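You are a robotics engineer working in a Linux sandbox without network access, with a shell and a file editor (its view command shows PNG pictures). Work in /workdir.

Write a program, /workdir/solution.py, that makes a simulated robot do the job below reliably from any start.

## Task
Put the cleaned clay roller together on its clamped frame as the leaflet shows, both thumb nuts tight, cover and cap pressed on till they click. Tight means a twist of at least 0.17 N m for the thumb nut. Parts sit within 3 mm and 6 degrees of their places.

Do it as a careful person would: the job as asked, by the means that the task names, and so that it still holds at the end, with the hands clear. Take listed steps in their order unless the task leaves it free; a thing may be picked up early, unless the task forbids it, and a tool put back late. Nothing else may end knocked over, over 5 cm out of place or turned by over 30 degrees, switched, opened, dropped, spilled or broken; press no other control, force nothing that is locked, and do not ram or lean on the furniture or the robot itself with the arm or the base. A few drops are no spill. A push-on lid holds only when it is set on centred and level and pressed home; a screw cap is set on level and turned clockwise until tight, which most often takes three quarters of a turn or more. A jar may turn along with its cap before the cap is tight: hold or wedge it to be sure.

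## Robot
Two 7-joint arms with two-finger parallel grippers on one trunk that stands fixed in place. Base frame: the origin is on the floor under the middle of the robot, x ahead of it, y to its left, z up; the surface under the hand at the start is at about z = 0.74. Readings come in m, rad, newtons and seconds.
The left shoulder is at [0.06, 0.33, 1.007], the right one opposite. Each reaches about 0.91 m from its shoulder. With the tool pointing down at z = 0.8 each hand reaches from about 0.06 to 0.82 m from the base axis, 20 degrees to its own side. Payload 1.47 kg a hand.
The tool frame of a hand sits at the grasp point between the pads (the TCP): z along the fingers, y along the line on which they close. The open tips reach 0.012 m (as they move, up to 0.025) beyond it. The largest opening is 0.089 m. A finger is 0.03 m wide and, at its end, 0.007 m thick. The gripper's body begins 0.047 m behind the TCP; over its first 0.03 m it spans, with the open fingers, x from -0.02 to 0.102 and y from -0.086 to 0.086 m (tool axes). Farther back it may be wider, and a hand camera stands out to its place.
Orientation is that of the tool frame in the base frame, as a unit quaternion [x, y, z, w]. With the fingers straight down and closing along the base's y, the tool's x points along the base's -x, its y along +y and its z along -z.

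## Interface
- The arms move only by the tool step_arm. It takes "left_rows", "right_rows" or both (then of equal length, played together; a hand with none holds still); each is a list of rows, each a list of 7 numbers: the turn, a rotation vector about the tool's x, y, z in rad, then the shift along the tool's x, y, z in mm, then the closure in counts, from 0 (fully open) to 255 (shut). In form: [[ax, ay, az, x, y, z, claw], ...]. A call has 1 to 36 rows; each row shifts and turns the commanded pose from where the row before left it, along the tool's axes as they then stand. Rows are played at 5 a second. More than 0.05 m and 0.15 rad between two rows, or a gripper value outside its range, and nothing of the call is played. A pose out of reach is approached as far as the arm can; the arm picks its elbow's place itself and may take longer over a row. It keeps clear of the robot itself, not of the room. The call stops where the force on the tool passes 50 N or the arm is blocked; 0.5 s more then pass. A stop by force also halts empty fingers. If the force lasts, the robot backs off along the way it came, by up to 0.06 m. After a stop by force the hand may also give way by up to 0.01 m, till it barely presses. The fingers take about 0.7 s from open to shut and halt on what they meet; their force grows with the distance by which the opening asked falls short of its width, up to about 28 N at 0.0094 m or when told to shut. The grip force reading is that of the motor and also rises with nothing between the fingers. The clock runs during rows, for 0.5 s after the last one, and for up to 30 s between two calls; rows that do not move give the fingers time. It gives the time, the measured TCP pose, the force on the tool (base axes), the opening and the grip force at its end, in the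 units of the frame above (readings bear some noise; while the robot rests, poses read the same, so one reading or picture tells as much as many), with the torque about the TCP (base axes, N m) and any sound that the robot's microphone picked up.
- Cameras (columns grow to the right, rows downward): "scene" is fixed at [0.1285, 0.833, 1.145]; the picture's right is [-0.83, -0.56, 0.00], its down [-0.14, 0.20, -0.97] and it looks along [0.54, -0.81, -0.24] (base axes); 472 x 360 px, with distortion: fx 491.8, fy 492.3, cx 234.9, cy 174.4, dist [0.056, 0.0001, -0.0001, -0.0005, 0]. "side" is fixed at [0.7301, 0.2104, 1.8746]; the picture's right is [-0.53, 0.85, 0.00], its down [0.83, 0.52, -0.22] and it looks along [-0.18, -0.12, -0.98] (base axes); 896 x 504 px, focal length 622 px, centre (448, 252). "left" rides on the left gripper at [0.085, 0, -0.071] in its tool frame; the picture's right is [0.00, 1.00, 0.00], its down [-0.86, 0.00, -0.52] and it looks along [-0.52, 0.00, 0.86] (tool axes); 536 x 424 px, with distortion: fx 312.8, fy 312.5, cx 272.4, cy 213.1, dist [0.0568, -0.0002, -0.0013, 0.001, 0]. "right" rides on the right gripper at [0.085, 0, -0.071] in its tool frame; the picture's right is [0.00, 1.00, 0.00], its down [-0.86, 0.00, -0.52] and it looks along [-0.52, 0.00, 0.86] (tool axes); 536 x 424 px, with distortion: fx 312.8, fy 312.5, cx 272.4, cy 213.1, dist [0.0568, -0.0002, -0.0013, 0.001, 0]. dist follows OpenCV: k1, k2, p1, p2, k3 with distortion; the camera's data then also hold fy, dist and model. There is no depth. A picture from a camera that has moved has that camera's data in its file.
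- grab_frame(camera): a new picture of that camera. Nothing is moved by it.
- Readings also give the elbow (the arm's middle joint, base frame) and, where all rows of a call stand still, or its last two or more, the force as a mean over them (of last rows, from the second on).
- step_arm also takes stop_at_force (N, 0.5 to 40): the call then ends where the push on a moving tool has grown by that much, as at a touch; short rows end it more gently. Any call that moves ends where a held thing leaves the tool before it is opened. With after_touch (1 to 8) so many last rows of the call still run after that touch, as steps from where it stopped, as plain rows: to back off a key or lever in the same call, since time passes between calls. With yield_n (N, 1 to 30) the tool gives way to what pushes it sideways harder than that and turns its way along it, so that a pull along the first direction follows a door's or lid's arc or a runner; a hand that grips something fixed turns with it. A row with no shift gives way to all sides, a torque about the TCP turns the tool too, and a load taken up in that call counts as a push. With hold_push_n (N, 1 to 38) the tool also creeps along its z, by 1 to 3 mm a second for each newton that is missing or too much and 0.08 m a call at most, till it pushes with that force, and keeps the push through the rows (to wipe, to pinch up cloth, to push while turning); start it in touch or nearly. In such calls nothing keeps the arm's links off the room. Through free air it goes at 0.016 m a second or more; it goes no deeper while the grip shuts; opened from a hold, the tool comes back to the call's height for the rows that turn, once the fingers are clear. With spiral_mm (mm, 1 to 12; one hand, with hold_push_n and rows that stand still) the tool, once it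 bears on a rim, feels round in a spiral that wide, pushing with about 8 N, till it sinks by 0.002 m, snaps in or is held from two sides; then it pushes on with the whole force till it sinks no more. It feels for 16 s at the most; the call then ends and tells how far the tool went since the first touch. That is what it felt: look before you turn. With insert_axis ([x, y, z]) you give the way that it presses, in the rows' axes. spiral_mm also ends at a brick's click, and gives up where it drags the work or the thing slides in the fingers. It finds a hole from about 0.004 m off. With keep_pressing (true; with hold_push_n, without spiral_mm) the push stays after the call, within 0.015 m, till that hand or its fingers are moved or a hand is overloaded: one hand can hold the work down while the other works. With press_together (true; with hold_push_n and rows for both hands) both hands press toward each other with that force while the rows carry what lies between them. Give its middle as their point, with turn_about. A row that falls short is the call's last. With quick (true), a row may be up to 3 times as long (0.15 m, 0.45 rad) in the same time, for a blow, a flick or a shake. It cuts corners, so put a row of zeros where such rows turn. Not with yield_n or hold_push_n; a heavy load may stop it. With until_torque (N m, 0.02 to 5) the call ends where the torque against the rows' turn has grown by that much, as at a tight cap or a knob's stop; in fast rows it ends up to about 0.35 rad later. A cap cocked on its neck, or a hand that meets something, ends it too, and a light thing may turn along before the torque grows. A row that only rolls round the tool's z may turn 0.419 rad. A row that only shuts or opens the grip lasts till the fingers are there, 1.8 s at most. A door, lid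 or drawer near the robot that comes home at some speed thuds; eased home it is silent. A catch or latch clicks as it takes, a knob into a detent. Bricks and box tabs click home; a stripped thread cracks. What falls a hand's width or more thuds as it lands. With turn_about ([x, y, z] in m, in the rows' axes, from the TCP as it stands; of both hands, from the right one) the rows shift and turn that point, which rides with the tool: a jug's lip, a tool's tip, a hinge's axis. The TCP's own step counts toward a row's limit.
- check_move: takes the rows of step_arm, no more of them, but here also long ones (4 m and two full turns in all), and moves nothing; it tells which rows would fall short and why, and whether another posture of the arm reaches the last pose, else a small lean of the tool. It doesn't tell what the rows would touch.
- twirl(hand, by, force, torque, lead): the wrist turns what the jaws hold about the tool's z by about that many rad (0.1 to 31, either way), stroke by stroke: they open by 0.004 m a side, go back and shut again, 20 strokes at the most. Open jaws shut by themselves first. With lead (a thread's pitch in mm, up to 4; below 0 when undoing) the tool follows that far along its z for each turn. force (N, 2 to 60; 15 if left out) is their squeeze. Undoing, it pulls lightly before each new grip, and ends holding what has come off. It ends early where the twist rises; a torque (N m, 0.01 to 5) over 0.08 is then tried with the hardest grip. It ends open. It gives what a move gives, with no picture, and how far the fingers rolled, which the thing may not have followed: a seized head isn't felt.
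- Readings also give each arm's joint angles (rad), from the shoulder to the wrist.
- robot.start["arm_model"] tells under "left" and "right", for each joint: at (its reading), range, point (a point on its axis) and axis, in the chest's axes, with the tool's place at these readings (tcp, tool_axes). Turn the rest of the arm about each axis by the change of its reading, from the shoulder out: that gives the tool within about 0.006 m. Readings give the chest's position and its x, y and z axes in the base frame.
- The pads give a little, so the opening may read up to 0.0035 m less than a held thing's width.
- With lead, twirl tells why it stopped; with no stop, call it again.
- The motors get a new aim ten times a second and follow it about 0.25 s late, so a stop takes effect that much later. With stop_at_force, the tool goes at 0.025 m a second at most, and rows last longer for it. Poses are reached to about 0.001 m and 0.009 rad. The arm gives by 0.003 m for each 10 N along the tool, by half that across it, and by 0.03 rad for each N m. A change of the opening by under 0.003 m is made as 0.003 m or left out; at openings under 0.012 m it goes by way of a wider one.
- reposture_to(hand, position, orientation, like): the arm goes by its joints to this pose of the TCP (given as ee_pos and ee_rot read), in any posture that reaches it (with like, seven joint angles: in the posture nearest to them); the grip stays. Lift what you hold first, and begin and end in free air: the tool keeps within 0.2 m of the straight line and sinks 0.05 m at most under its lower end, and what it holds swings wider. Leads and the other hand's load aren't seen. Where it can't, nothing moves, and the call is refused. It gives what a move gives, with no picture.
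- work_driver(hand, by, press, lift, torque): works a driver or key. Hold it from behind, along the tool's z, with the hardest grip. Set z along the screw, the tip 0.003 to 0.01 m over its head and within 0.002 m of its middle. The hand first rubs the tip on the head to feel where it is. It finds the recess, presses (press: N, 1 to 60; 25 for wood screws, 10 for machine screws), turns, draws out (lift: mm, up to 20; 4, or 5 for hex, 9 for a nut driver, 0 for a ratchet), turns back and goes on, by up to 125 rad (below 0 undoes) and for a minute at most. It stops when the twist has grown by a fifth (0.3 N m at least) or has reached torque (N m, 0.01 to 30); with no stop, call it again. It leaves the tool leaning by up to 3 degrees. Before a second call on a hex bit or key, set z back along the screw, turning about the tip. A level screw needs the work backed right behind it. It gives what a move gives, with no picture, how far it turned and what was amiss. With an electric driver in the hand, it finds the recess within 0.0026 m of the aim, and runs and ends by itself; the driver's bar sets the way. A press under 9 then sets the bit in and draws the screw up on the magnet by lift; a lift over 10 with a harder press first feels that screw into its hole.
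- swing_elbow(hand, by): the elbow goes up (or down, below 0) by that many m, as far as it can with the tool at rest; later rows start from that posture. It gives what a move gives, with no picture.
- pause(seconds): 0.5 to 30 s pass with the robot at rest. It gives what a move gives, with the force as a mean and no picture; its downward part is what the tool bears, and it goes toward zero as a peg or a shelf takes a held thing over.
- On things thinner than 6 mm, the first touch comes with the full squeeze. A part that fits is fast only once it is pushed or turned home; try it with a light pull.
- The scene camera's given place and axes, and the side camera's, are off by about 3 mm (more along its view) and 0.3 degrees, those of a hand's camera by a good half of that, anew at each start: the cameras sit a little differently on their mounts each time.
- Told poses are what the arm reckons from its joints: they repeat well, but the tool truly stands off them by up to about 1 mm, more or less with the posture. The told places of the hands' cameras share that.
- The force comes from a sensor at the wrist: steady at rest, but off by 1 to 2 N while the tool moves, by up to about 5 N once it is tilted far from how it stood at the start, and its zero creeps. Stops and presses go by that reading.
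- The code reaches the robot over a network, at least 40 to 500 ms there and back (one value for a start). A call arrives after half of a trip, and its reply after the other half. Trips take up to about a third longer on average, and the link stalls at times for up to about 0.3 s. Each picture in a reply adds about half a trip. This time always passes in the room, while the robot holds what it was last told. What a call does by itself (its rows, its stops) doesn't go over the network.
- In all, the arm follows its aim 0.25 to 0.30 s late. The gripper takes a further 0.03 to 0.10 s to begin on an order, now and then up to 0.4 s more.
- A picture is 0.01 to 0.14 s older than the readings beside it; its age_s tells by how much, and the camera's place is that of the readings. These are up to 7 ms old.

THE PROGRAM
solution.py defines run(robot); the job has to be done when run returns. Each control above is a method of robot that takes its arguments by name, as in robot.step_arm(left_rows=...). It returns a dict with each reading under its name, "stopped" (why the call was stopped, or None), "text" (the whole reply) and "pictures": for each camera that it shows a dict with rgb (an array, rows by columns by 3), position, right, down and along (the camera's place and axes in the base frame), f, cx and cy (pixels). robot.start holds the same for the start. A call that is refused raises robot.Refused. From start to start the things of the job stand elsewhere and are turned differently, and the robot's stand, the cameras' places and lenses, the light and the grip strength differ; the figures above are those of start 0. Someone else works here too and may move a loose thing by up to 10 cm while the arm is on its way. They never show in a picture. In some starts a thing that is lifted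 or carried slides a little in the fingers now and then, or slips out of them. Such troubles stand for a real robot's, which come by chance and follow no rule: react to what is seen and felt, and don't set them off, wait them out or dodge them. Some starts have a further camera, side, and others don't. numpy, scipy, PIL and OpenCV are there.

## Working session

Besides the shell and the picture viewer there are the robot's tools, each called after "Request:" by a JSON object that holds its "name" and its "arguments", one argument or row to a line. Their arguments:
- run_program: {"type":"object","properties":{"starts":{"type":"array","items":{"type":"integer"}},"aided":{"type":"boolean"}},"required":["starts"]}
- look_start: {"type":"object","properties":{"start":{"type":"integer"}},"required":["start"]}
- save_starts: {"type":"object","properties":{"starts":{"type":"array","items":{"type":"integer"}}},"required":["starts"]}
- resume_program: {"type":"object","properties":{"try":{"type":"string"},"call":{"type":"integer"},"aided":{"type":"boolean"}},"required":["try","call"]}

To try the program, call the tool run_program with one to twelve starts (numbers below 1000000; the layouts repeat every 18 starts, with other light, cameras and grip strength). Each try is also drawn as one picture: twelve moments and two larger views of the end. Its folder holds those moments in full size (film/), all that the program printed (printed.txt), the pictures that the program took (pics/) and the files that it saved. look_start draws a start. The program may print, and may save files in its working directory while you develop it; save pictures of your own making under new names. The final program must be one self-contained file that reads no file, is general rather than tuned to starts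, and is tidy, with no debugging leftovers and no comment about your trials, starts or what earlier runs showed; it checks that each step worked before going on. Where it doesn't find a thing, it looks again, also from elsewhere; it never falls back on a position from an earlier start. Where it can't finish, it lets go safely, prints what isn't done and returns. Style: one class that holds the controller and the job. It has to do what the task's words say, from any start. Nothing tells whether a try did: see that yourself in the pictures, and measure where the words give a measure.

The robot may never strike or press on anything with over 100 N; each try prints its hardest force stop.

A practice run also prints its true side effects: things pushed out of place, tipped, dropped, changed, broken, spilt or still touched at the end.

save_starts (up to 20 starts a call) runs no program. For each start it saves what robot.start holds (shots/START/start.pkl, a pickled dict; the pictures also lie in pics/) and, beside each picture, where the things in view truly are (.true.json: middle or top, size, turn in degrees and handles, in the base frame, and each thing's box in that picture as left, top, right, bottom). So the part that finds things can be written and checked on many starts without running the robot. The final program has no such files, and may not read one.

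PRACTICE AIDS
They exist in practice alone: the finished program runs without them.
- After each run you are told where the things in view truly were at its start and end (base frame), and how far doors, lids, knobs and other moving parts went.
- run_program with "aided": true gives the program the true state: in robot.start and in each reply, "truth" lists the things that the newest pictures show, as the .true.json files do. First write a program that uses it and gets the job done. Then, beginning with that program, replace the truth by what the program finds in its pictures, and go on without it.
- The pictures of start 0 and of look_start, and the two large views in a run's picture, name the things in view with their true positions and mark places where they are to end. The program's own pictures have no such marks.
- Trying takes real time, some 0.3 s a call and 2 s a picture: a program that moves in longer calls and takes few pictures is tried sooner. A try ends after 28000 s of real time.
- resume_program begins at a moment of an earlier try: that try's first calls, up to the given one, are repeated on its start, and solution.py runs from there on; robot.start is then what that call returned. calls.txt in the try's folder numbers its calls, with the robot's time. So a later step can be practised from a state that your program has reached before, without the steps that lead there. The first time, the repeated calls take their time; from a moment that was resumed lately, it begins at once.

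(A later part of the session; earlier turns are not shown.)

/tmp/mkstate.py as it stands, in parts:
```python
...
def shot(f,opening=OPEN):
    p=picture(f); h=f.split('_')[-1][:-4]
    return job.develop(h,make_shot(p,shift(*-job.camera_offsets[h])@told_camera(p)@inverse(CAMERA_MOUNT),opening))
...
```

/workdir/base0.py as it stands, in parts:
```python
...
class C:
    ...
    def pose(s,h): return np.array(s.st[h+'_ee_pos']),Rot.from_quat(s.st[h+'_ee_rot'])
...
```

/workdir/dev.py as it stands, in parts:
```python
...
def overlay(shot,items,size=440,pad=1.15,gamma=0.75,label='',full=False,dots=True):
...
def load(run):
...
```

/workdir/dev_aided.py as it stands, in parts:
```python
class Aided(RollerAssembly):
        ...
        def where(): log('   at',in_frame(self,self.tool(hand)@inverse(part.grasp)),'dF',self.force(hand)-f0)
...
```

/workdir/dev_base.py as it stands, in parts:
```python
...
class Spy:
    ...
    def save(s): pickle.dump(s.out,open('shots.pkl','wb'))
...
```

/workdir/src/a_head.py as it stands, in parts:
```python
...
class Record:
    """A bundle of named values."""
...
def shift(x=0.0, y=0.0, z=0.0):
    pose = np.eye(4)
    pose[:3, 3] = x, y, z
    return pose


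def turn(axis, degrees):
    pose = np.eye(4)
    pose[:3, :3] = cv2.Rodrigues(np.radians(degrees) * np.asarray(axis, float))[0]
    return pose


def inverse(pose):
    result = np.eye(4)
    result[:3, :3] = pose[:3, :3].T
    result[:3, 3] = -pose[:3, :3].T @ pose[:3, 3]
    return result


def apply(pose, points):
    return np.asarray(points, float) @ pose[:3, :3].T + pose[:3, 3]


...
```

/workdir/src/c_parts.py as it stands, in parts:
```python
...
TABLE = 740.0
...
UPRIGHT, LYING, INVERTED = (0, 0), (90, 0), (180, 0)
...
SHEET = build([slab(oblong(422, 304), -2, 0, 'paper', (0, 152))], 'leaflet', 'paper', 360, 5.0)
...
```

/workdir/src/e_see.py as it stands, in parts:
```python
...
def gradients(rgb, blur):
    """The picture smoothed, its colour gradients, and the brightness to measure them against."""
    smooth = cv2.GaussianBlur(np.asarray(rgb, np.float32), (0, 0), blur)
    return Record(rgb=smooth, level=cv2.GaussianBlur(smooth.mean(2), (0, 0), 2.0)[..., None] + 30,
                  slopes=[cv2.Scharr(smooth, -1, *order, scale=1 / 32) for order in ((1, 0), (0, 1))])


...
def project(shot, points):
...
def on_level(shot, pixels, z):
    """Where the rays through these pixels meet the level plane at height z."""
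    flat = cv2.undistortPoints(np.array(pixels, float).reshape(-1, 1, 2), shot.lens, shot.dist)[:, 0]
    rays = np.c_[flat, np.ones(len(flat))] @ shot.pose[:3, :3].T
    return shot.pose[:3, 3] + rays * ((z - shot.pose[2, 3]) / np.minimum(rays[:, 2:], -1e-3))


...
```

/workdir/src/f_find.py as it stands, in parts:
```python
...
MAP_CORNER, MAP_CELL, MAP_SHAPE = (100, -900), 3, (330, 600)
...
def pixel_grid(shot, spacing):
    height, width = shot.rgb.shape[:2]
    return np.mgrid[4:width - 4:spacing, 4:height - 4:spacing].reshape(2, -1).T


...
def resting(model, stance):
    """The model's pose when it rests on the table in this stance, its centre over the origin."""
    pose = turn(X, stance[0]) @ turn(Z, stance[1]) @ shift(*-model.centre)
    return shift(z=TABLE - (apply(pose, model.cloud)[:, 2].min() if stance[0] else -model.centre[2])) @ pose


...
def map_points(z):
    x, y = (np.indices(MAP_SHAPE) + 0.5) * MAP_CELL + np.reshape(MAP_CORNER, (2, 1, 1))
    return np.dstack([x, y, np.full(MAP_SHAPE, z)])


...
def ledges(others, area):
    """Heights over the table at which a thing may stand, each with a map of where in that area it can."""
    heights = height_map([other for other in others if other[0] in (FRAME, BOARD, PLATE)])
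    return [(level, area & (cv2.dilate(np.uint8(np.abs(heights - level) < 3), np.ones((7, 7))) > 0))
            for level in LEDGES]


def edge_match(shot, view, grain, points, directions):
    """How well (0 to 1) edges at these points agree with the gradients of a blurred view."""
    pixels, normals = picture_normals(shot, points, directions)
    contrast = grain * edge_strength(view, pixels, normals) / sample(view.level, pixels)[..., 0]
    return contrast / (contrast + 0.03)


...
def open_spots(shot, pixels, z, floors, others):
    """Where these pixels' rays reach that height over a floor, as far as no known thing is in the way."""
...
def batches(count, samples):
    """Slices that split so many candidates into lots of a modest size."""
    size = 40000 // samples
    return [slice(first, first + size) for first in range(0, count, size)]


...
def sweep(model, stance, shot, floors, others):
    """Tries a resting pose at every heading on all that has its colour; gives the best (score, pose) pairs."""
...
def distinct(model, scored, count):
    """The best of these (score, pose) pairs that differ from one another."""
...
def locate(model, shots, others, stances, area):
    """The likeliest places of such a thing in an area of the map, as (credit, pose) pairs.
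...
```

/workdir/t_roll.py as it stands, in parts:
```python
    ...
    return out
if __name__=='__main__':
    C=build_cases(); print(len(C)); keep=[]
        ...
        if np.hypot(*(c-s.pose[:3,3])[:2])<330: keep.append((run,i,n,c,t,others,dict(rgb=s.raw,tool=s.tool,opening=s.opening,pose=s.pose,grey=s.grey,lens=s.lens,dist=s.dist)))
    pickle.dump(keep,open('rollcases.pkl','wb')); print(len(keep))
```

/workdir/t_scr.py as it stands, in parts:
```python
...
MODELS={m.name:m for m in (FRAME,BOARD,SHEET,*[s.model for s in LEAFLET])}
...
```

```bash
cd /workdir && sed -n 1,60p t_scr.py; cat build.py
```

```text
from dev import *
import time,sys
_cache={}
def raw(run):
    if run not in _cache:
        _cache.clear(); _cache[run]=(pickle.load(open(f'/workdir/runs/{run}/shots.pkl','rb')),pickle.load(open(f'/workdir/runs/{run}/states.pkl','rb')))
    return _cache[run]
MODELS={m.name:m for m in (FRAME,BOARD,SHEET,*[s.model for s in LEAFLET])}
def shots_of(run,idx,st):
    P=raw(run)[0]; out=[]
    for i in idx:
        p=P[i]; h=p['hand']
        bias=np.median([told_cam(q)[:3,3]-(told_tool(q['st'],h)@CAMERA_MOUNT)[:3,3] for q in P[:40] if q['hand']==h],0)
        tool=shift(*-bias)@told_cam(p)@inverse(CAMERA_MOUNT); s=make_shot(p,tool,p['st'][h+'_opening']*1000); s.pose=tool@st['mounts'][h]; s.hand=h; s.raw=p['rgb']; s.truth=p.get('truth')
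        s.grey=commonest_shade(shades_of(sample(s.rgb,pixel_grid(s,6))),st['greys'][h]); out.append(s)
    return out
def case(run,adv):
    P,ST=raw(run); st=ST[adv]; end=ST[adv+1]['shot'] if adv+1<len(ST) else len(P)
    name,pose,state=st['things'][st['part']]
    others=[(MODELS[n],p) for k,(n,p,s) in enumerate(st['things']) if k!=st['part'] and s not in('lost','held')]
    return Record(model=MODELS[name],pose=pose,state=state,others=others,idx=list(range(st['shot'],end)),st=st,after=ST[min(adv+1,len(ST)-1)]['things'][st['part']][1],seat=st['things'][0][1]@LEAFLET[st['step']].seat)
import glob,sys
s=''.join(open(f).read() for f in sorted(glob.glob('/workdir/src/*.py')))
if sys.argv[1:]: s=s.replace('final=target is seat,','final=target is seat, cost=start.ahead, route=route,')
for f in sys.argv[1:]: s+='\n\n'+open(f).read()
open('/workdir/solution.py','w').write(s); compile(s,'solution.py','exec'); print(len(s.splitlines()),'lines')
```

```bash
cd /workdir && cat dev.py | head -40; cat > t_rr.py <<'E'
from t_scr import *
C=pickle.load(open('rollcases.pkl','rb'))
def mk(case):
    run,i,n,c,t,others,d=case
    s=Record(**vars(gradients(d['rgb'],0.7)),tool=d['tool'],opening=d['opening'],lens=d['lens'],dist=d['dist'],pose=d['pose'],grey=d['grey'])
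    return MODELS[n],s,[(MODELS[k],q) for k,q in others],c,t
AREA=np.zeros(MAP_SHAPE,bool); 
P=map_points(0); AREA=(P[...,0]>250)&(P[...,0]<1000)&(np.abs(P[...,1])<800)
def rep(k,locate):
    m,s,others,c,t=mk(C[k]); t0=time.process_time()
    f=sorted(locate(m,[s],others,m.stances,AREA),key=lambda p:-p[0])
    ds=[np.linalg.norm(apply(p,m.centre)-c) for _,p in f]
    good=max([sc for (sc,_),d in zip(f,ds) if d<25],default=0); bad=max([sc for (sc,_),d in zip(f,ds) if d>=25],default=0)
    print(k,C[k][0][4:],C[k][1],m.name[:5],'tilt',round(t['tilt']),'good %.2f bad %.2f'%(good,bad),'%.1fs'%(time.process_time()-t0),'' if good>bad else 'MISS',flush=True)
if __name__=='__main__':
    for k in range(len(C)): rep(k,locate)
E
export OMP_NUM_THREADS=1 PYTHONPATH=.:$PYTHONPATH; python3 t_rr.py
```

```text
import glob,pickle,os
_here=os.path.dirname(os.path.abspath(__file__))
exec(''.join(open(f).read() for f in sorted(glob.glob(_here+'/src/*.py'))).replace('final=target is seat,','final=target is seat, cost=start.ahead, route=route,'))
from PIL import Image, ImageDraw
from geo import tile
def told_cam(p):
    T=shift(*np.array(p['position'])*1000); T[:3,:3]=Rotation.from_matrix(np.array([p['right'],p['down'],p['along']]).T).as_matrix(); return T
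def told_tool(st,h):
    T=shift(*np.array(st[h+'_ee_pos'])*1000); T[:3,:3]=Rotation.from_quat(st[h+'_ee_rot']).as_matrix(); return T
def loadshots(run,mounts=None):
    out=[]; P=pickle.load(open(f'{_here}/runs/{run}/shots.pkl','rb')); bias={}
    if mounts is None and os.path.exists(f'{_here}/runs/{run}/mounts.pkl'): mounts=pickle.load(open(f'{_here}/runs/{run}/mounts.pkl','rb'))
    for h in ('left','right'):
        d=[told_cam(p)[:3,3]-(told_tool(p['st'],h)@CAMERA_MOUNT)[:3,3] for p in P if p['hand']==h]
        if d: bias[h]=np.median(d,0)
    for p in P:
        h=p['hand']; tool=shift(*-bias[h])@told_cam(p)@inverse(CAMERA_MOUNT)
        s=make_shot(p,tool,p['st'][h+'_opening']*1000); s.pose=tool@(mounts[h] if mounts else CAMERA_MOUNT); s.hand=h; s.tag=p['tag']; s.raw=p['rgb']; s.st=p['st']; s.truth=p.get('truth'); out.append(s)
    return out
def overlay(shot,items,size=440,pad=1.15,gamma=0.75,label='',full=False,dots=True):
    pts=[]
    for model,pose in items:
        p,d,_,o=in_sight(facing_edges,model,pose,shot,[(m,q) for m,q in items if q is not pose]); pts.append((project(shot,apply(pose,p)),o))
    allp=np.concatenate([p for p,_ in pts]) if pts else np.zeros((0,2))
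    if full or len(allp)==0: c=np.array([268,212]); half=268
    else: c=(allp.min(0)+allp.max(0))/2; half=max((allp.max(0)-allp.min(0)).max()/2*pad+4,20)
    k=size/(2*half); A=np.array([[k,0,size/2-k*c[0]],[0,k,size/2-k*c[1]]])
    raw=shot.raw if hasattr(shot,'raw') else shot.rgb
    im=cv2.warpAffine((255*(raw/255.)**gamma).astype(np.uint8),A,(size,size),flags=cv2.INTER_CUBIC)
    if dots:
      for p,o in pts:
        for q,oo in zip(p@A[:,:2].T+A[:,2],o): cv2.circle(im,(int(q[0]*16),int(q[1]*16)),12,(0,255,0) if oo else (0,160,255),-1,cv2.LINE_AA,4)
    cv2.putText(im,label,(3,12),0,0.42,(255,255,0),1,cv2.LINE_AA)
    return im
NAMES={'roller bush':BUSH,'long roller':LONG_ROLLER,'short roller':SHORT_ROLLER,'spacer tube':TUBE,'roller side plate':PLATE,'thumb nut':NUT,'roller gear':GEAR,'gear cover':COVER,'roller hand crank':CRANK,'shaft cap':CAP,'roller parts board':BOARD}
def load(run):
    f=f'{_here}/runs/{run}/mounts.pkl'; S=loadshots(run)
    if not os.path.exists(f):
        pickle.dump({h:calibrate([s for s in S[:10] if s.hand==h]) for h in HANDS},open(f,'wb')); S=loadshots(run)
    for h in HANDS:
0 start301 41 long  tilt 90 good 0.44 bad 0.30 2.8s 
1 start306 29 short tilt 90 good 0.47 bad 0.33 2.3s 
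2 start307 28 long  tilt 90 good 0.26 bad 0.17 2.0s 
3 start307 29 long  tilt 90 good 0.29 bad 0.34 1.9s MISS
4 start307 30 long  tilt 90 good 0.52 bad 0.40 1.8s 
5 start308 44 long  tilt 90 good 0.41 bad 0.00 1.2s 
6 start308 45 long  tilt 90 good 0.40 bad 0.25 1.7s 
7 start308 57 short tilt 90 good 0.47 bad 0.00 1.3s 
8 start300 41 long  tilt 90 good 0.39 bad 0.00 1.9s 
9 start300 42 long  tilt 90 good 0.36 bad 0.06 2.6s 
10 start305 27 long  tilt 90 good 0.56 bad 0.00 2.1s 
11 start308 23 long  tilt 90 good 0.38 bad 0.00 1.7s 
12 start308 24 long  tilt 90 good 0.37 bad 0.00 1.7s 
13 start308 36 short tilt 90 good 0.50 bad 0.07 1.4s 
14 start308 37 short tilt 90 good 0.50 bad 0.31 1.3s 
15 start311 28 short tilt 90 good 0.42 bad 0.07 2.1s 
16 start5738 6 long  tilt 90 good 0.53 bad 0.34 2.6s 
17 start5738 13 long  tilt 102 good 0.00 bad 0.00 2.5s MISS
18 start5738 17 long  tilt 102 good 0.00 bad 0.45 2.8s MISS
19 start5738 21 long  tilt 102 good 0.36 bad 0.42 2.9s MISS
20 start5738 26 long  tilt 102 good 0.31 bad 0.23 1.8s 
21 start5738 29 long  tilt 102 good 0.00 bad 0.35 2.3s MISS
22 start5738 31 long  tilt 102 good 0.00 bad 0.30 2.4s MISS
23 start5738 32 long  tilt 102 good 0.00 bad 0.11 2.5s MISS
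24 start5738 46 long  tilt 102 good 0.00 bad 0.00 2.3s MISS
25 start5738 49 long  tilt 102 good 0.00 bad 0.28 2.7s MISS
26 start5738 51 long  tilt 102 good 0.00 bad 0.32 2.3s MISS
27 start5738 52 long  tilt 102 good 0.00 bad 0.08 2.1s MISS
```

```bash
cd /workdir && cat > t_rv.py <<'E'
from t_rr import *
ims=[]
for k in (17,18,19,21,24,26,3,2):
    m,s,others,c,t=mk(C[k]); px=project(s,c[None])[0]
    im=np.ascontiguousarray((255*(C[k][6]['rgb']/255.)**0.8).astype(np.uint8))
    A=np.array([[2.2,0,200-2.2*px[0]],[0,2.2,200-2.2*px[1]]]); im=cv2.warpAffine(im,A,(400,400),flags=cv2.INTER_CUBIC)
    cv2.putText(im,str(k),(3,14),0,0.5,(255,255,0),1); ims.append(im)
    print(k,t)
Image.fromarray(np.vstack([np.hstack(ims[:4]),np.hstack(ims[4:])])).save('pics/rv.png')
E
export OMP_NUM_THREADS=1 PYTHONPATH=.:$PYTHONPATH; python3 t_rv.py | cut -c1-400
```

```text
17 {'name': 'long roller', 'centre': [0.741, 0.13, 0.76], 'size': [0.022, 0.022, 0.167], 'yaw': 69.0, 'tilt': 102, 'foot_top_z': [0.732, 0.788]}
18 {'name': 'long roller', 'centre': [0.741, 0.13, 0.76], 'size': [0.022, 0.022, 0.167], 'yaw': 69.0, 'tilt': 102, 'foot_top_z': [0.732, 0.788]}
19 {'name': 'long roller', 'centre': [0.741, 0.13, 0.76], 'size': [0.022, 0.022, 0.167], 'yaw': 69.0, 'tilt': 102, 'foot_top_z': [0.732, 0.788]}
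21 {'name': 'long roller', 'centre': [0.741, 0.13, 0.76], 'size': [0.022, 0.022, 0.167], 'yaw': 69.0, 'tilt': 102, 'foot_top_z': [0.732, 0.788]}
24 {'name': 'long roller', 'centre': [0.741, 0.13, 0.76], 'size': [0.022, 0.022, 0.167], 'yaw': 69.0, 'tilt': 102, 'foot_top_z': [0.732, 0.788]}
26 {'name': 'long roller', 'centre': [0.741, 0.13, 0.76], 'size': [0.022, 0.022, 0.167], 'yaw': 69.0, 'tilt': 102, 'foot_top_z': [0.732, 0.788]}
3 {'name': 'long roller', 'centre': [0.502, 0.082, 0.751], 'size': [0.022, 0.022, 0.167], 'yaw': -173.0, 'tilt': 90, 'foot_top_z': [0.737, 0.765]}
2 {'name': 'long roller', 'centre': [0.502, 0.082, 0.751], 'size': [0.022, 0.022, 0.167], 'yaw': -173.0, 'tilt': 90, 'foot_top_z': [0.737, 0.765]}
```

View /workdir/pics/rv.png

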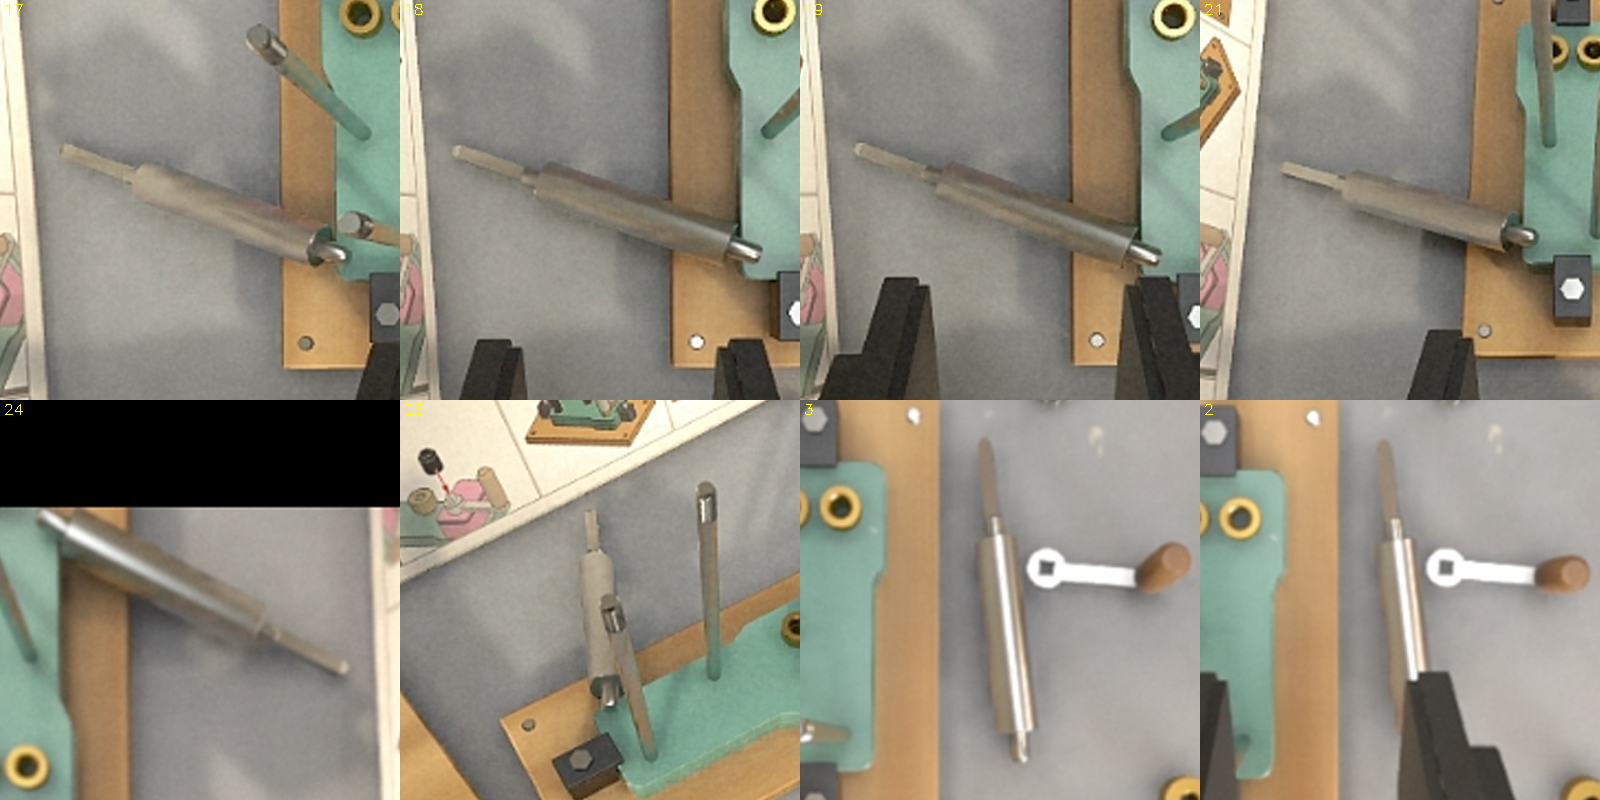

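```bash
cd /workdir && cat src/p_handle.py src/q_job.py
```

```text
    # ------------------------------------------------------------ handling

    def recheck(self, part, shots):
        """Settles a part's pose from close by; a part that has moved or gone calls for a new plan."""
        model, others, expected, certain = part.model, self.others(part), part.pose, part.state == 'certain'
        if certain:
            pose = fit(model, expected, shots, (1, 1, 0.3, 0.5, 0.5, 0.5), others=others)[0]
            score = weigh(model, pose, shots[-1:], others)
        else:
            score, pose = best_of(examine(model, expected, shots[-1:], others, reach) for reach in (0, 5))
            pose = examine(model, pose, shots, others, 0)[1]
        area = self.table & vicinity(model, expected, 110)
        found = locate(model, shots[-1:], others, model.stances, area) if score < SURE else []
        rivals = [(merit, place) for merit, place in found if apart(model, place, expected) > 12 * certain
                  and merit > max(score + (0.15 if certain or place[:3, 2] @ pose[:3, 2] > 0 else 0.05), LIKELY)]
        if rivals or score < DOUBTFUL and not certain:
            part.pose, part.state = best_of(rivals)[1] if rivals else expected, 'doubtful'
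            raise Setback('it is not where it was seen')
        if score > DOUBTFUL:
            part.pose = pose
        if apart(model, part.pose, expected) > 8 or angle_between(part.pose, expected) > 14:
            part.state = 'doubtful' if lean(part.pose) > 20 and not certain else part.state
            raise Setback('it lies otherwise than planned')

    def pick(self, part, leg):
        hand, model = leg.hand, part.model
        self.ready_fingers(hand, leg.width + SLACK)
        goal = part.pose @ leg.grasp
        hover = max(HOVER, apply(part.pose, model.cloud)[:, 2].max() + 40 - goal[2, 3])
        self.travel(hand, shift(z=hover) @ goal, then=[goal])
        shots = [self.snap(hand)]
        self.recheck(part, shots)
        self.glide(hand, shift(z=25) @ part.pose @ leg.grasp, stride=10, stop_at_force=7)
        shots.append(self.snap(hand))
        self.recheck(part, shots)
        goal = part.pose @ leg.grasp
        if (slack_of(self.shoulders[hand], shift(z=HOVER) @ goal) < 4
                or hand_room(goal, leg.width + SNUG, self.obstacles(part), 0.5) is None):
            raise Setback('it lies otherwise than planned')
        part.state, part.fast = 'doubtful', False
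        self.settle(hand, shift(z=22) @ goal)
        if self.lower(hand, goal[2, 3]) > 2:
            raise self.mishap(hand, goal, 'the fingers met something beside it')
        self.settle(hand, goal, 0.6)
        offset = apply(inverse(self.tool(hand)), goal[:3, 3]) * (1, 0, 1)
        self.set_opening(hand, 0)
        if not -4 < self.opening(hand) - leg.width < 2:
            self.set_opening(hand, leg.width + SLACK)
            raise self.mishap(hand, goal, 'the fingers missed it')
        part.grasp, part.width, part.state = leg.grasp @ shift(*-offset), self.opening(hand), 'held'
        self.loads[hand] = part
        self.inspect_load(hand, carried=False)
        part.first_grasp = part.grasp
        self.rise(hand, 40)

    def holding(self, hand):
        return bool(self.loads[hand]) and self.claws[hand] > 250 and self.opening(hand) > 3

    def inspect_load(self, hand, carried=True):
        """Sees how the part sits in the fingers, and gives the picture. As long as it stands, its height
        is known; once it has been carried, it can only have slid up or down, or have swung."""
        part = self.loads[hand]
        shifted = abs(self.opening(hand) - part.width) > 2
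        if shifted:
            self.call('pause', seconds=1)
        if not self.holding(hand):
            raise Setback('it has slipped out')
        model, shot = part.model, self.snap(hand)
        pose, pivot, across = shot.tool @ inverse(part.grasp), part.grasp[:3, 3], shot.tool[:3, 1]
        level = unit(np.cross(across, Z))
        axes = np.c_[level, across, np.cross(level, across)]
        turns = (0.3, 1.2, 0.3) + 3 * bool(model.symmetry) * np.abs(pose[:3, 2] @ axes)
        spread = (0.3, 0.3, 1.5, *turns) if carried else (1.5, 0.5, 0.3, *turns)
        starts = [pose] * carried
        if carried and model.weight and lean(part.pose) > 45:
            starts += [nudged(pose, np.r_[0 * Z, swing * across], shot.tool[:3, 3]) for swing in (-45, -25, 25, 45)]
        starts = [polish(model, start, [shot], (1, 0, 10, 0, 14, 0), axes=axes, pivot=pivot) for start in starts]
        if shifted:
            starts += [start for start in (shift(z=-drop) @ pose for drop in range(3, 90, 3))
                       if fills(model, inverse(start) @ shot.tool, shot.opening)]
        if model is GEAR:
            starts += [pose @ turn(Z, yaw) for yaw in (-14, -7, 7, 14)]
        fits = [fit(model, start, [shot], spread, axes=axes, pivot=pivot) for start in (pose, *starts)]
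        pose = max(fits, key=lambda pair: pair[1] + 0.08 * (pair is fits[0])
                   + fills(model, inverse(pair[0]) @ shot.tool, shot.opening))[0]
        part.grasp, part.width = inverse(pose) @ shot.tool, self.opening(hand)
        return shot

    def carry(self, hand, pose, height):
        """Takes the load to that height over a pose, making up for any slide, and gives a picture from there."""
        part = self.loads[hand]
        for attempt in range(3):
            if abs(self.opening(hand) - part.width) > 2:
                self.inspect_load(hand)
            try:
                self.travel(hand, shift(z=height) @ pose @ part.grasp, then=[pose @ part.grasp])
            except Setback:
                if attempt == 2:
                    raise
            shot = self.inspect_load(hand)
            if distance(self.tool(hand), shift(z=height) @ pose @ part.grasp) < 15:
                return shot
        raise Setback('it keeps sliding')

    def release(self, hand):
        """Opens the fingers clear of the part's widest place near them, as far as there is room, and draws back."""
        part, tool, cloud = self.loads[hand], self.tool(hand), self.obstacles()
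        near = cropped(apply(inverse(part.grasp), part.model.cloud), (-16, -25, -60),
                       (16, 25, tip_reach(part.width) + 3))
        wide = max(2 * np.abs(near[:, 1]).max(initial=0) + 7, part.width + SLACK + 1)
        self.set_opening(hand, next((opening for opening in np.arange(wide, part.width + SNUG, -1.5)
                                     if hand_room(tool, opening, cloud, 1) is not None), part.width + SNUG))
        part.pose, part.state, self.loads[hand] = tool @ inverse(part.grasp), 'doubtful', None
        self.rise(hand, 35)

    def set_down(self, hand, pose):
        part = self.loads[hand]
        self.carry(hand, pose, 45)
        goal = pose @ part.grasp
        self.settle(hand, shift(z=22) @ goal)
        if self.lower(hand, goal[2, 3] - 3, force=4) > 9:
            self.push(hand, 10, [self.tool(hand)] * 3, spiral_mm=6)
            self.lower(hand, goal[2, 3] - 3, force=4)
        self.release(hand)
        part.pose = pose

    def touch(self, part, spot, ways=((0, np.zeros(3)),)):
        """Sets the shut fingers on that spot of a part. Gives the hand, and the best of these ways to go on."""
        hand, tool, way = self.fingertip(part, spot, ways)
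        self.ready_fingers(hand, 0)
        self.travel(hand, shift(z=35) @ tool, then=[tool, shift(*way) @ tool])
        self.settle(hand, shift(z=12) @ tool)
        if not 1 < self.lower(hand, tool[2, 3] - 9, force=4) < 15:
            raise Setback('the fingers did not come down on it')
        return hand, way

    def drag_out(self, part):
        """Slides a low part that can't be held where it lies toward the open, under the fingertips."""
        points, part.state = apply(part.pose, part.model.cloud), 'doubtful'
        if np.ptp(points[:, 2]) > 45:
            raise self.give_up_on(part, 'it is out of reach')
        top = points[points[:, 2] > points[:, 2].max() - 1.5]
        hand, way = self.touch(part, top.mean(0), self.ways_out(part))
        self.glide(hand, shift(*way) @ self.tool(hand), stride=5, stop_at_force=12)
        self.rise(hand, 35)
        part.pose = shift(*0.7 * way) @ part.pose

    def free_hands(self):
        """Puts back what the hands hold, or notes that it has been lost."""
        for hand, part in self.loads.items():
            if self.holding(hand):
                with contextlib.suppress(Setback, self.robot.Refused):
                    self.set_down(hand, part.pose)
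            if self.loads[hand]:
                if self.holding(hand):
                    self.lower(hand, TABLE)
                self.release(hand)
                part.state = 'lost'

    # ------------------------------------------------------------ fitting

    def slide_in(self, hand, step, seat):
        """Lowers the part onto its seat, feeling for the way where it catches. Tells whether it got there,
        which takes a touch at the right height, with or without the slide that the part was seen to make."""
        part = self.loads[hand]
        self.settle(hand, shift(z=step.entry + 4) @ seat @ part.grasp)
        low, high = sorted((seat @ grasp)[2, 3] + UNSCREWED * (step.fixing == 'thread')
                           for grasp in (part.grasp, part.first_grasp))
        for attempt in range(5):
            if attempt % 2:
                self.push(hand, 12, [self.tool(hand)] * 3, spiral_mm=3 + attempt // 2)
            elif attempt and step.model.symmetry and step.model is not PLATE:
                tool, axis = self.tool(hand), (self.tool(hand) @ inverse(part.grasp))[:3, 3]
                swing = 12 * attempt if step.model is not COVER else 4
                self.push(hand, 6, [nudged(tool, np.r_[0, 0, 0, 0, 0, swing * np.sin(phase)], axis)
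                                    for phase in np.linspace(0, 2 * np.pi, 36)])
            if not self.holding(hand):
                break
            left = self.lower(hand, low - 8)
            if self.tool(hand)[2, 3] < high + 2.3:
                return left > 3
        return False

    def screw_tight(self, hand):
        """Turns the nut down until it is tight; one that binds on its way is taken off again."""
        self.push(hand, 6)
        rolled = 0.0
        for _ in range(6):
            text = self.call('twirl', hand=hand, by=31, force=20, torque=0.24, lead=1.25)['text']
            rolled += float(re.search(r'rolled: (\S+)', text)[1])
            if 'torque asked for' in text:
                break
        else:
            return False
        if rolled < THREAD_TURNS:
            for _ in range(int(rolled / 15) + 2):
                self.call('twirl', hand=hand, by=-31, force=40, torque=0.6, lead=-1.25)
                if self.opening(hand) < self.loads[hand].width + 3:
                    self.inspect_load(hand)
                    raise Setback('it binds on the thread')
        return rolled >= THREAD_TURNS

    def click_home(self, hand, clicks):
        """Presses ever harder, and tells whether the click was heard."""
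        for force in (16, 24, 32):
            if self.clicks == clicks:
                self.push(hand, force)
        self.rise(hand, 4)
        return self.clicks > clicks

    def is_seated(self, hand, part, step, seat):
        """Looks whether the part sits where it belongs."""
        model, shot = part.model, self.snap(hand)
        others = neighbours(model, seat, self.others(part))
        spread = (1, 1, 0.7, 1, 1, 3 if model.symmetry else 0)
        fits = [fit(model, shift(z=z) @ seat, [shot], spread, others=others) for z in (0, 4, 8, step.entry)]
        part.pose, support = max(fits, key=lambda pair: pair[1] + 0.06 * (pair is fits[0]))
        return at_seat(model, part.pose, seat) and credit(model, part.pose, [shot], support, others) > 0.2

    def install(self, part, step, leg):
        """Takes the held part to its seat, makes it fast, lets go and checks it."""
        hand, place, clicks = leg.hand, inverse(self.frame.pose) @ leg.target, self.clicks
        for _ in range(3):
            shot = self.carry(hand, self.frames[hand] @ place, step.entry + 22)
            seat = fit(FRAME, self.frames[hand], [shot], (1, 1, 0.3, 0.1, 0.1, 0.15),
                       others=[*self.others(self.frame), (part.model, shot.tool @ inverse(part.grasp))])[0] @ place
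            if self.slide_in(hand, step, seat):
                break
        else:
            raise self.mishap(hand, seat @ part.grasp, 'it does not go in')
        if step.fixing == 'push':
            self.push(hand, 10)
        part.fast = (self.click_home(hand, clicks) if step.fixing == 'click'
                     else self.screw_tight(hand) if step.fixing == 'thread' else True)
        self.release(hand)
        seated = self.is_seated(hand, part, step, seat)
        if step.fixing == 'click' and not part.fast and distance(part.pose, seat) < 6:
            spot = apply(part.pose, (0, 7 * (part.model is COVER), part.model.high[2]))
            part.fast = self.click_home(self.touch(part, spot)[0], clicks)
        if not part.fast or not seated and step.fixing not in ('click', 'thread'):
            raise Setback('it does not seem to be home')
        part.pose, part.state = self.frame.pose @ place, 'fixed'

    # ------------------------------------------------------------ the job

    def spare(self, step):
        """The parts for this step that aren't fitted yet."""
        return [thing for thing in self.things if thing.model is step.model and thing.state != 'fixed']

    def take_on(self, part, step, direct):
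        """Does what comes next for a part: finds it, looks closer, frees it, or takes it one leg further."""
        if part.state == 'lost':
            self.search(part)
        if part.state == 'doubtful':
            self.scrutinise(part)
            if direct and (part.fast or not step.fixing) and at_seat(part.model, part.pose, part.seats[0]):
                part.state = 'fixed'
            return
        leg = self.plan(part, step, direct)
        if leg:
            self.pick(part, leg)
            if leg.final:
                self.install(part, step, leg)
            else:
                self.set_down(leg.hand, leg.target)
                part.pose, part.state = leg.rest, 'seen' if lean(leg.target) < 5 else 'doubtful'
        elif part.state == 'certain':
            self.drag_out(part)
        else:
            part.state = 'doubtful'

    def advance(self, part, step, direct=True):
        try:
            self.take_on(part, step, direct)
        except (Setback, self.robot.Refused) as trouble:
            print(f'The {step.model.name} needs another try: {trouble}.')
            self.free_hands()

    def fetch_early(self):
        """Brings forward the parts that the growing roller would wall in."""
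        for step in LEAFLET:
            for part in self.spare(step):
                for _ in range(10):
                    if part.pose is None or not self.gets_walled_in(part, step):
                        break
                    self.advance(part, step, direct=False)

    def accomplish(self, step):
        seat, self.mishaps = self.frame.pose @ step.seat, []
        part = min(self.spare(step), key=lambda thing: np.inf if thing.pose is None else distance(thing.pose, seat))
        part.seats = [seat]
        for _ in range(40):
            self.advance(part, step)
            if part.state == 'fixed':
                return
            if part.hunts > 2 and part.state == 'lost':
                break
        raise Setback(f'the {step.model.name} could not be fitted')

    def work(self):
        done = 0
        try:
            self.survey()
            self.fetch_early()
            for step in LEAFLET:
                self.accomplish(step)
                done += 1
            print('The clay roller is put together.')
        except (Setback, self.robot.Refused) as trouble:
            print(f'Stopped: {trouble}. Not fitted:', ', '.join(step.model.name for step in LEAFLET[done:]))
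        for hand in HANDS:
            with contextlib.suppress(Setback, self.robot.Refused):
                self.withdraw(hand)


def run(robot):
    RollerAssembly(robot).work()
```

```bash
cd /workdir && ls runs | tail -12; cat runs/02[67]_start5738/printed.txt 2>/dev/null | cut -c1-200 | head -40; echo ----; cut -c1-220 runs/031_start5738/printed.txt | head -90
```

```text
027_start5003
027_start5108
027_start5213
027_start5318
027_start5423
027_start5528
027_start5633
027_start5738
027_start5843
028_start5738
029_start5738
031_start5738
The bush needs another try: it does not seem to be home.
The long roller needs another try: it does not seem to be home.
The long roller needs another try: it has slipped out.
The thumb nut needs another try: it is not where it was seen.
The cover needs another try: it has slipped out.
The cap needs another try: it has slipped out.
The clay roller is put together.
----
setback it does not seem to be home
doubtful
The long roller needs another try: a closer look does not show it.
The long roller needs another try: it has slipped out.
The long roller needs another try: it is out of reach.
The long roller needs another try: it is out of reach.
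The long roller needs another try: a closer look does not show it.
The long roller needs another try: it is out of reach.
The long roller needs another try: the fingers did not come down on it.
if part.state!='fixed': job.accomplish(step); print(part.state)
                            ~~~~~~~~~~~~~~^^^^^^
  File "solution.py", line 2109, in accomplish
    super().accomplish(step)
    ~~~~~~~~~~~~~~~~~~^^^^^^
  File "solution.py", line 1998, in accomplish
    self.advance(part, step)
    ~~~~~~~~~~~~^^^^^^^^^^^^
  File "solution.py", line 2123, in g
    try: r=f(self,*a,**k)
           ~^^^^^^^^^^^^^
  File "solution.py", line 2103, in advance
    if time.time()-self.t0>STOP_MIN*60: raise Abort('time')
                                        ^^^^^^^^^^^^^^^^^^^
<run_path>.Abort: time
```

```bash
cd /workdir && cat > t_rv2.py <<'E'
from t_rr import *
ims=[]
for k in (0,1,3,4,6,14,16,18,19,21,22,26):
    m,s,others,c,t=mk(C[k]); s.raw=C[k][6]['rgb']
    f=sorted(locate(m,[s],others,m.stances,AREA),key=lambda p:-p[0])
    f=[(sc,p) for sc,p in f if np.linalg.norm(apply(p,m.centre)-c)>=25]
    sc,p=f[0]; sheet=[q for o,q in others if o is SHEET][0]@turn(X,-60)
    ends=apply(inverse(sheet)@p,np.array([(0,0,0),(0,0,160.)]))
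    print(k,round(sc,2),ends.round().tolist(),round(np.linalg.norm(apply(p,m.centre)-c)))
    ims.append(overlay(s,[(m,p)],size=400,pad=1.5,label=f'{k} {sc:.2f}'))
Image.fromarray(np.vstack([np.hstack(ims[i:i+4]) for i in (0,4,8)])).save('pics/rv.png')
E
export OMP_NUM_THREADS=1 PYTHONPATH=.:$PYTHONPATH; python3 t_rv2.py | cut -c1-400
```

```text
0 0.3 [[-320.0, -167.0, 10.0], [-179.0, -92.0, 13.0]] 53
1 0.33 [[13.0, 8.0, 8.0], [-145.0, -0.0, 27.0]] 111
3 0.34 [[-54.0, -274.0, 10.0], [-214.0, -275.0, 19.0]] 39
4 0.4 [[-54.0, -274.0, 10.0], [-213.0, -272.0, 20.0]] 39
6 0.25 [[-345.0, -131.0, 30.0], [-332.0, 28.0, 38.0]] 38
14 0.31 [[-337.0, -27.0, 9.0], [-178.0, -37.0, 24.0]] 35
16 0.34 [[20.0, -10.0, 11.0], [180.0, -11.0, 10.0]] 39
18 0.45 [[185.0, 5.0, 20.0], [26.0, 10.0, 5.0]] 149
19 0.42 [[214.0, 8.0, 9.0], [54.0, 7.0, 14.0]] 171
21 0.35 [[191.0, -2.0, 10.0], [301.0, 113.0, 13.0]] 297
22 0.3 [[8.0, -15.0, 10.0], [-152.0, -16.0, 13.0]] 102
26 0.32 [[33.0, -14.0, 9.0], [-127.0, -16.0, 13.0]] 89
```

View /workdir/pics/rv.png

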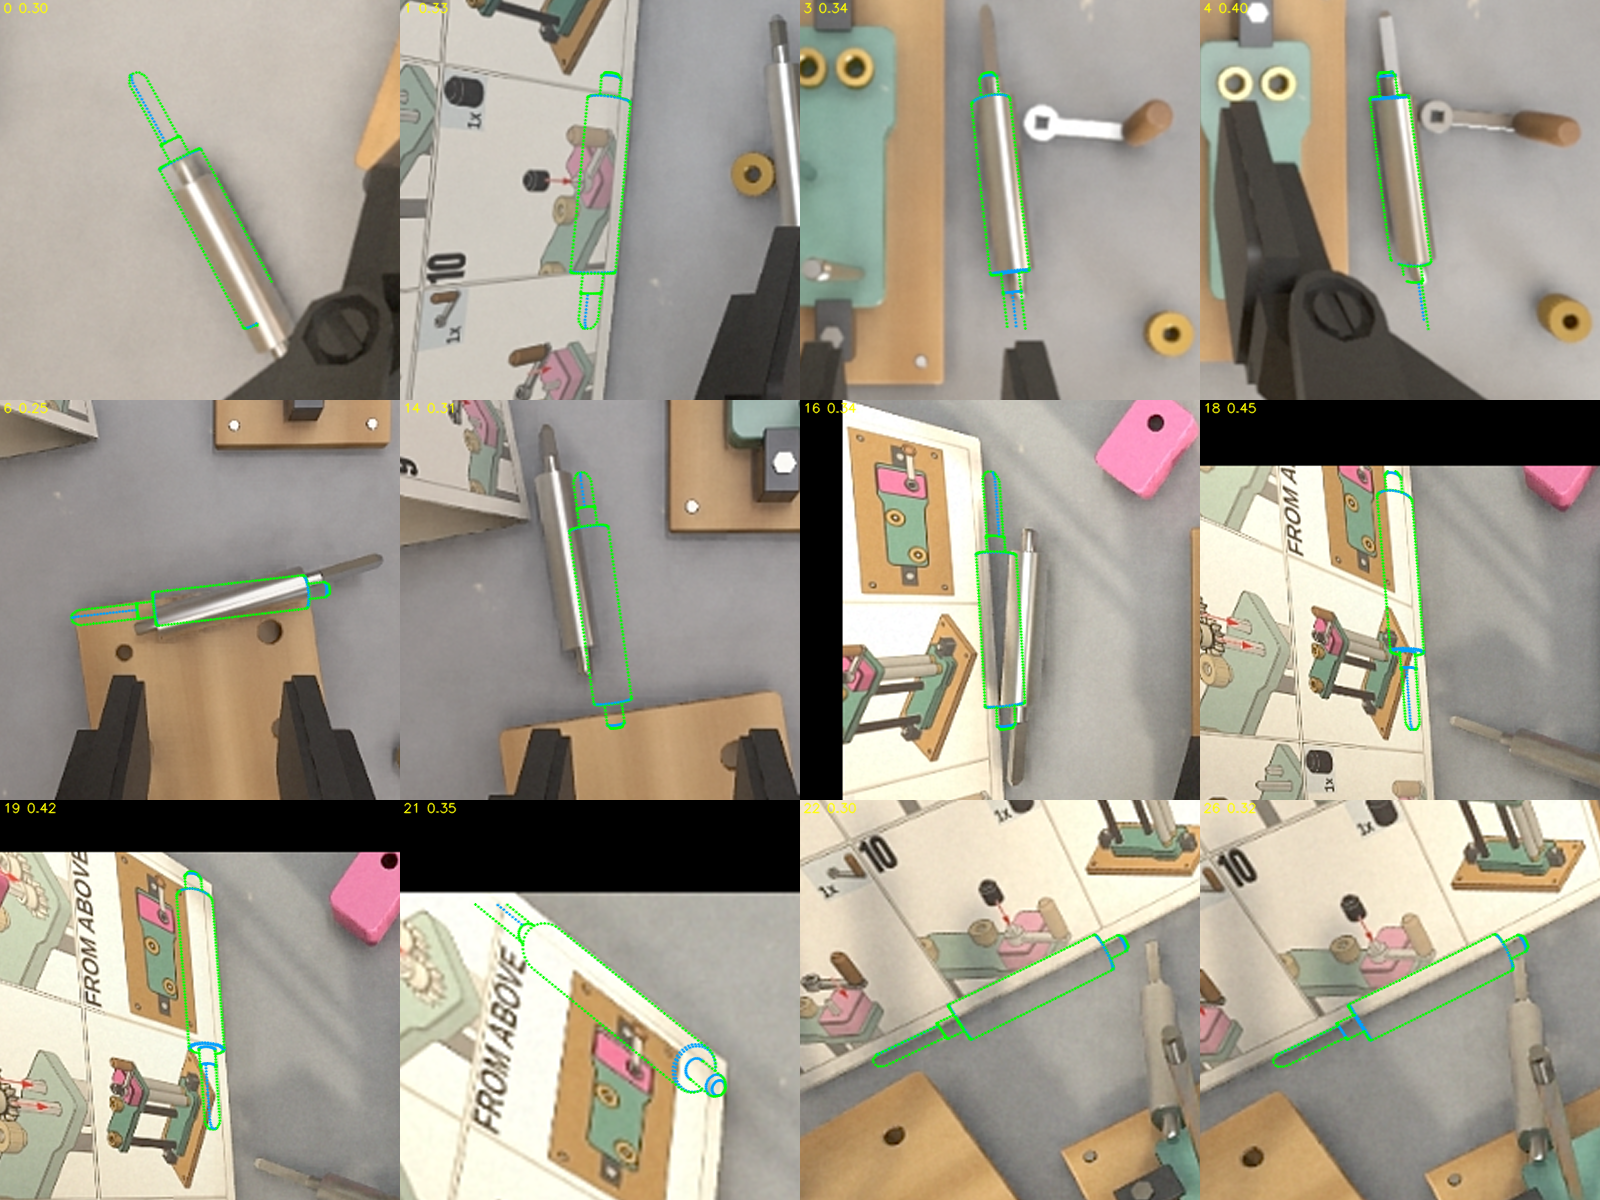

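```bash
cd /workdir && cat > t_fl.py <<'E'
from t_rr import *
import t_rr
def flanks(model, shot, floors, others):
    """A dull roller on its side still shows two straight flanks that end; gives the best (score, pose) pairs."""
    view = gradients(shot.rgb, 1.3)
    reach = np.linalg.norm(shot.pose[:3, 3] - on_level(shot, shot.lens[:2, 2], TABLE)[0])
    spots = open_spots(shot, pixel_grid(shot, 4 * shot.lens[0, 0] / reach), TABLE + 15, floors, others)
    spins = np.array([turn(Z, yaw) @ turn(X, 90) for yaw in range(0, 180, 4)])
    spot, spin = np.indices((len(spots), len(spins))).reshape(2, -1)
    for along, kept in ((np.array([-30, 30]), 20000), (np.arange(-45, 46, 15), 2000), (np.arange(-78, 79, 4), 300)):
        grid = np.array(list(itertools.product((-11, 11), [0], along)))
        grids, scores = np.array([apply(pose, grid) for pose in spins]), np.zeros(len(spot))
        for lot in batches(len(spot), len(grid)):
            match = edge_match(shot, view, 1.3, grids[spin[lot]] + spots[spot[lot], None], spins[spin[lot], None, :3, 2])
            both = np.sqrt(np.prod(np.split(match, 2, 1), 0))
            scores[lot] = np.where(np.abs(along) < 50, both, -0.5 * both).mean(1)
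        best = np.argsort(-scores)[:kept]
        scores, spot, spin = scores[best], spot[best], spin[best]
    return distinct(model,[(score, shift(*spots[i]) @ spins[k] @ shift(z=-64)) for score, i, k in zip(scores, spot, spin)],8)
def body(m,t,c):
    return c
if __name__=='__main__':
  for k in range(len(C)):
    m,s,others,c,t=mk(C[k]); floors=ledges(others,AREA); out=[]
    for name,fn in (('sweep',lambda: sweep(m,resting(m,LYING),s,floors,others)),('flanks',lambda: flanks(m,s,floors,others))):
        t0=time.process_time(); f=fn()
        ds=[np.linalg.norm(apply(p,(0,0,64))-c) for _,p in f]
        r=[i for i,d in enumerate(ds) if d<30]
        out.append(f'{name} rank {r[:1]} d {min(ds,default=0):4.0f} sc {f[r[0]][0] if r else 0:.2f}/{f[0][0]:.2f} {time.process_time()-t0:.1f}s')
    print(k,*out,sep='  ',flush=True)
E
export OMP_NUM_THREADS=1 PYTHONPATH=.:$PYTHONPATH; python3 t_fl.py
```

```text
0  sweep rank [3] d   22 sc 0.57/0.60 3.4s  flanks rank [0] d   16 sc 0.48/0.48 1.1s
1  sweep rank [0] d    5 sc 0.67/0.67 2.5s  flanks rank [0] d   19 sc 0.43/0.43 0.9s
2  sweep rank [] d  212 sc 0.00/0.67 3.2s  flanks rank [5] d   21 sc 0.34/0.39 1.0s
3  sweep rank [] d   45 sc 0.00/0.65 3.7s  flanks rank [1] d   17 sc 0.40/0.40 1.1s
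4  sweep rank [0] d   20 sc 0.64/0.64 3.1s  flanks rank [0] d   21 sc 0.41/0.41 1.0s
5  sweep rank [0] d   20 sc 0.65/0.65 4.8s  flanks rank [2] d    9 sc 0.32/0.38 1.2s
6  sweep rank [0] d   20 sc 0.64/0.64 3.8s  flanks rank [0] d   18 sc 0.37/0.37 1.0s
7  sweep rank [0] d    5 sc 0.63/0.63 3.1s  flanks rank [0] d    6 sc 0.40/0.40 1.1s
8  sweep rank [0] d   18 sc 0.65/0.65 3.5s  flanks rank [0] d   14 sc 0.42/0.42 1.0s
9  sweep rank [0] d   20 sc 0.65/0.65 3.3s  flanks rank [0] d   19 sc 0.40/0.40 1.0s
10  sweep rank [0] d   15 sc 0.67/0.67 3.5s  flanks rank [0] d   20 sc 0.39/0.39 1.2s
11  sweep rank [0] d   19 sc 0.58/0.58 3.4s  flanks rank [1] d   16 sc 0.37/0.39 1.0s
12  sweep rank [0] d   18 sc 0.64/0.64 4.2s  flanks rank [2] d    8 sc 0.36/0.40 1.2s
13  sweep rank [1] d    6 sc 0.63/0.64 4.1s  flanks rank [1] d   13 sc 0.37/0.38 1.1s
14  sweep rank [1] d    6 sc 0.63/0.65 3.8s  flanks rank [0] d    8 sc 0.36/0.36 0.8s
15  sweep rank [0] d    7 sc 0.63/0.63 2.6s  flanks rank [1] d    8 sc 0.43/0.47 0.9s
16  sweep rank [1] d   21 sc 0.62/0.64 3.2s  flanks rank [1] d   12 sc 0.43/0.48 1.2s
17  sweep rank [3] d   29 sc 0.56/0.57 4.3s  flanks rank [] d   77 sc 0.00/0.40 1.3s
18  sweep rank [] d  123 sc 0.00/0.60 3.2s  flanks rank [6] d    7 sc 0.32/0.40 0.9s
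19  sweep rank [] d   31 sc 0.00/0.61 3.5s  flanks rank [] d   75 sc 0.00/0.39 1.1s
20  sweep rank [] d   35 sc 0.00/0.61 3.9s  flanks rank [] d   75 sc 0.00/0.40 1.2s
21  sweep rank [] d  117 sc 0.00/0.63 2.9s  flanks rank [] d   78 sc 0.00/0.45 1.0s
22  sweep rank [] d  117 sc 0.00/0.60 4.6s  flanks rank [] d  117 sc 0.00/0.38 1.2s
23  sweep rank [] d   30 sc 0.00/0.59 2.7s  flanks rank [2] d   15 sc 0.36/0.40 0.9s
24  sweep rank [] d   33 sc 0.00/0.62 3.8s  flanks rank [] d   80 sc 0.00/0.44 1.1s
25  sweep rank [3] d   22 sc 0.58/0.63 3.8s  flanks rank [] d   83 sc 0.00/0.43 1.3s
26  sweep rank [] d   56 sc 0.00/0.59 4.9s  flanks rank [] d   85 sc 0.00/0.38 1.0s
27  sweep rank [] d   31 sc 0.00/0.59 2.7s  flanks rank [2] d   13 sc 0.36/0.44 1.0s
```

```bash
cd /workdir && cat > t_fv.py <<'E'
from t_fl import *
ims=[]
for k in (17,18,19,20,21,22,24,25,26):
    m,s,others,c,t=mk(C[k]); floors=ledges(others,AREA)
    im=np.ascontiguousarray(C[k][6]['rgb'].astype(np.uint8))
    for i,(sc,p) in enumerate(flanks(m,s,floors,others)):
        a=project(s,apply(p,np.array([(0,0,15),(0,0,114.)]))).astype(int)
        cv2.line(im,tuple(map(int,a[0])),tuple(map(int,a[1])),(255,0,0),1); cv2.putText(im,f'{i}',tuple(map(int,a.mean(0))),0,0.4,(0,0,255),1)
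    cv2.putText(im,str(k),(3,14),0,0.5,(255,255,0),1); ims.append(im)
Image.fromarray(np.vstack([np.hstack(ims[i:i+3]) for i in (0,3,6)])).save('pics/rv.png')
E
export OMP_NUM_THREADS=1 PYTHONPATH=.:$PYTHONPATH; python3 t_fv.py | cut -c1-400
```

```text
(no output)
```

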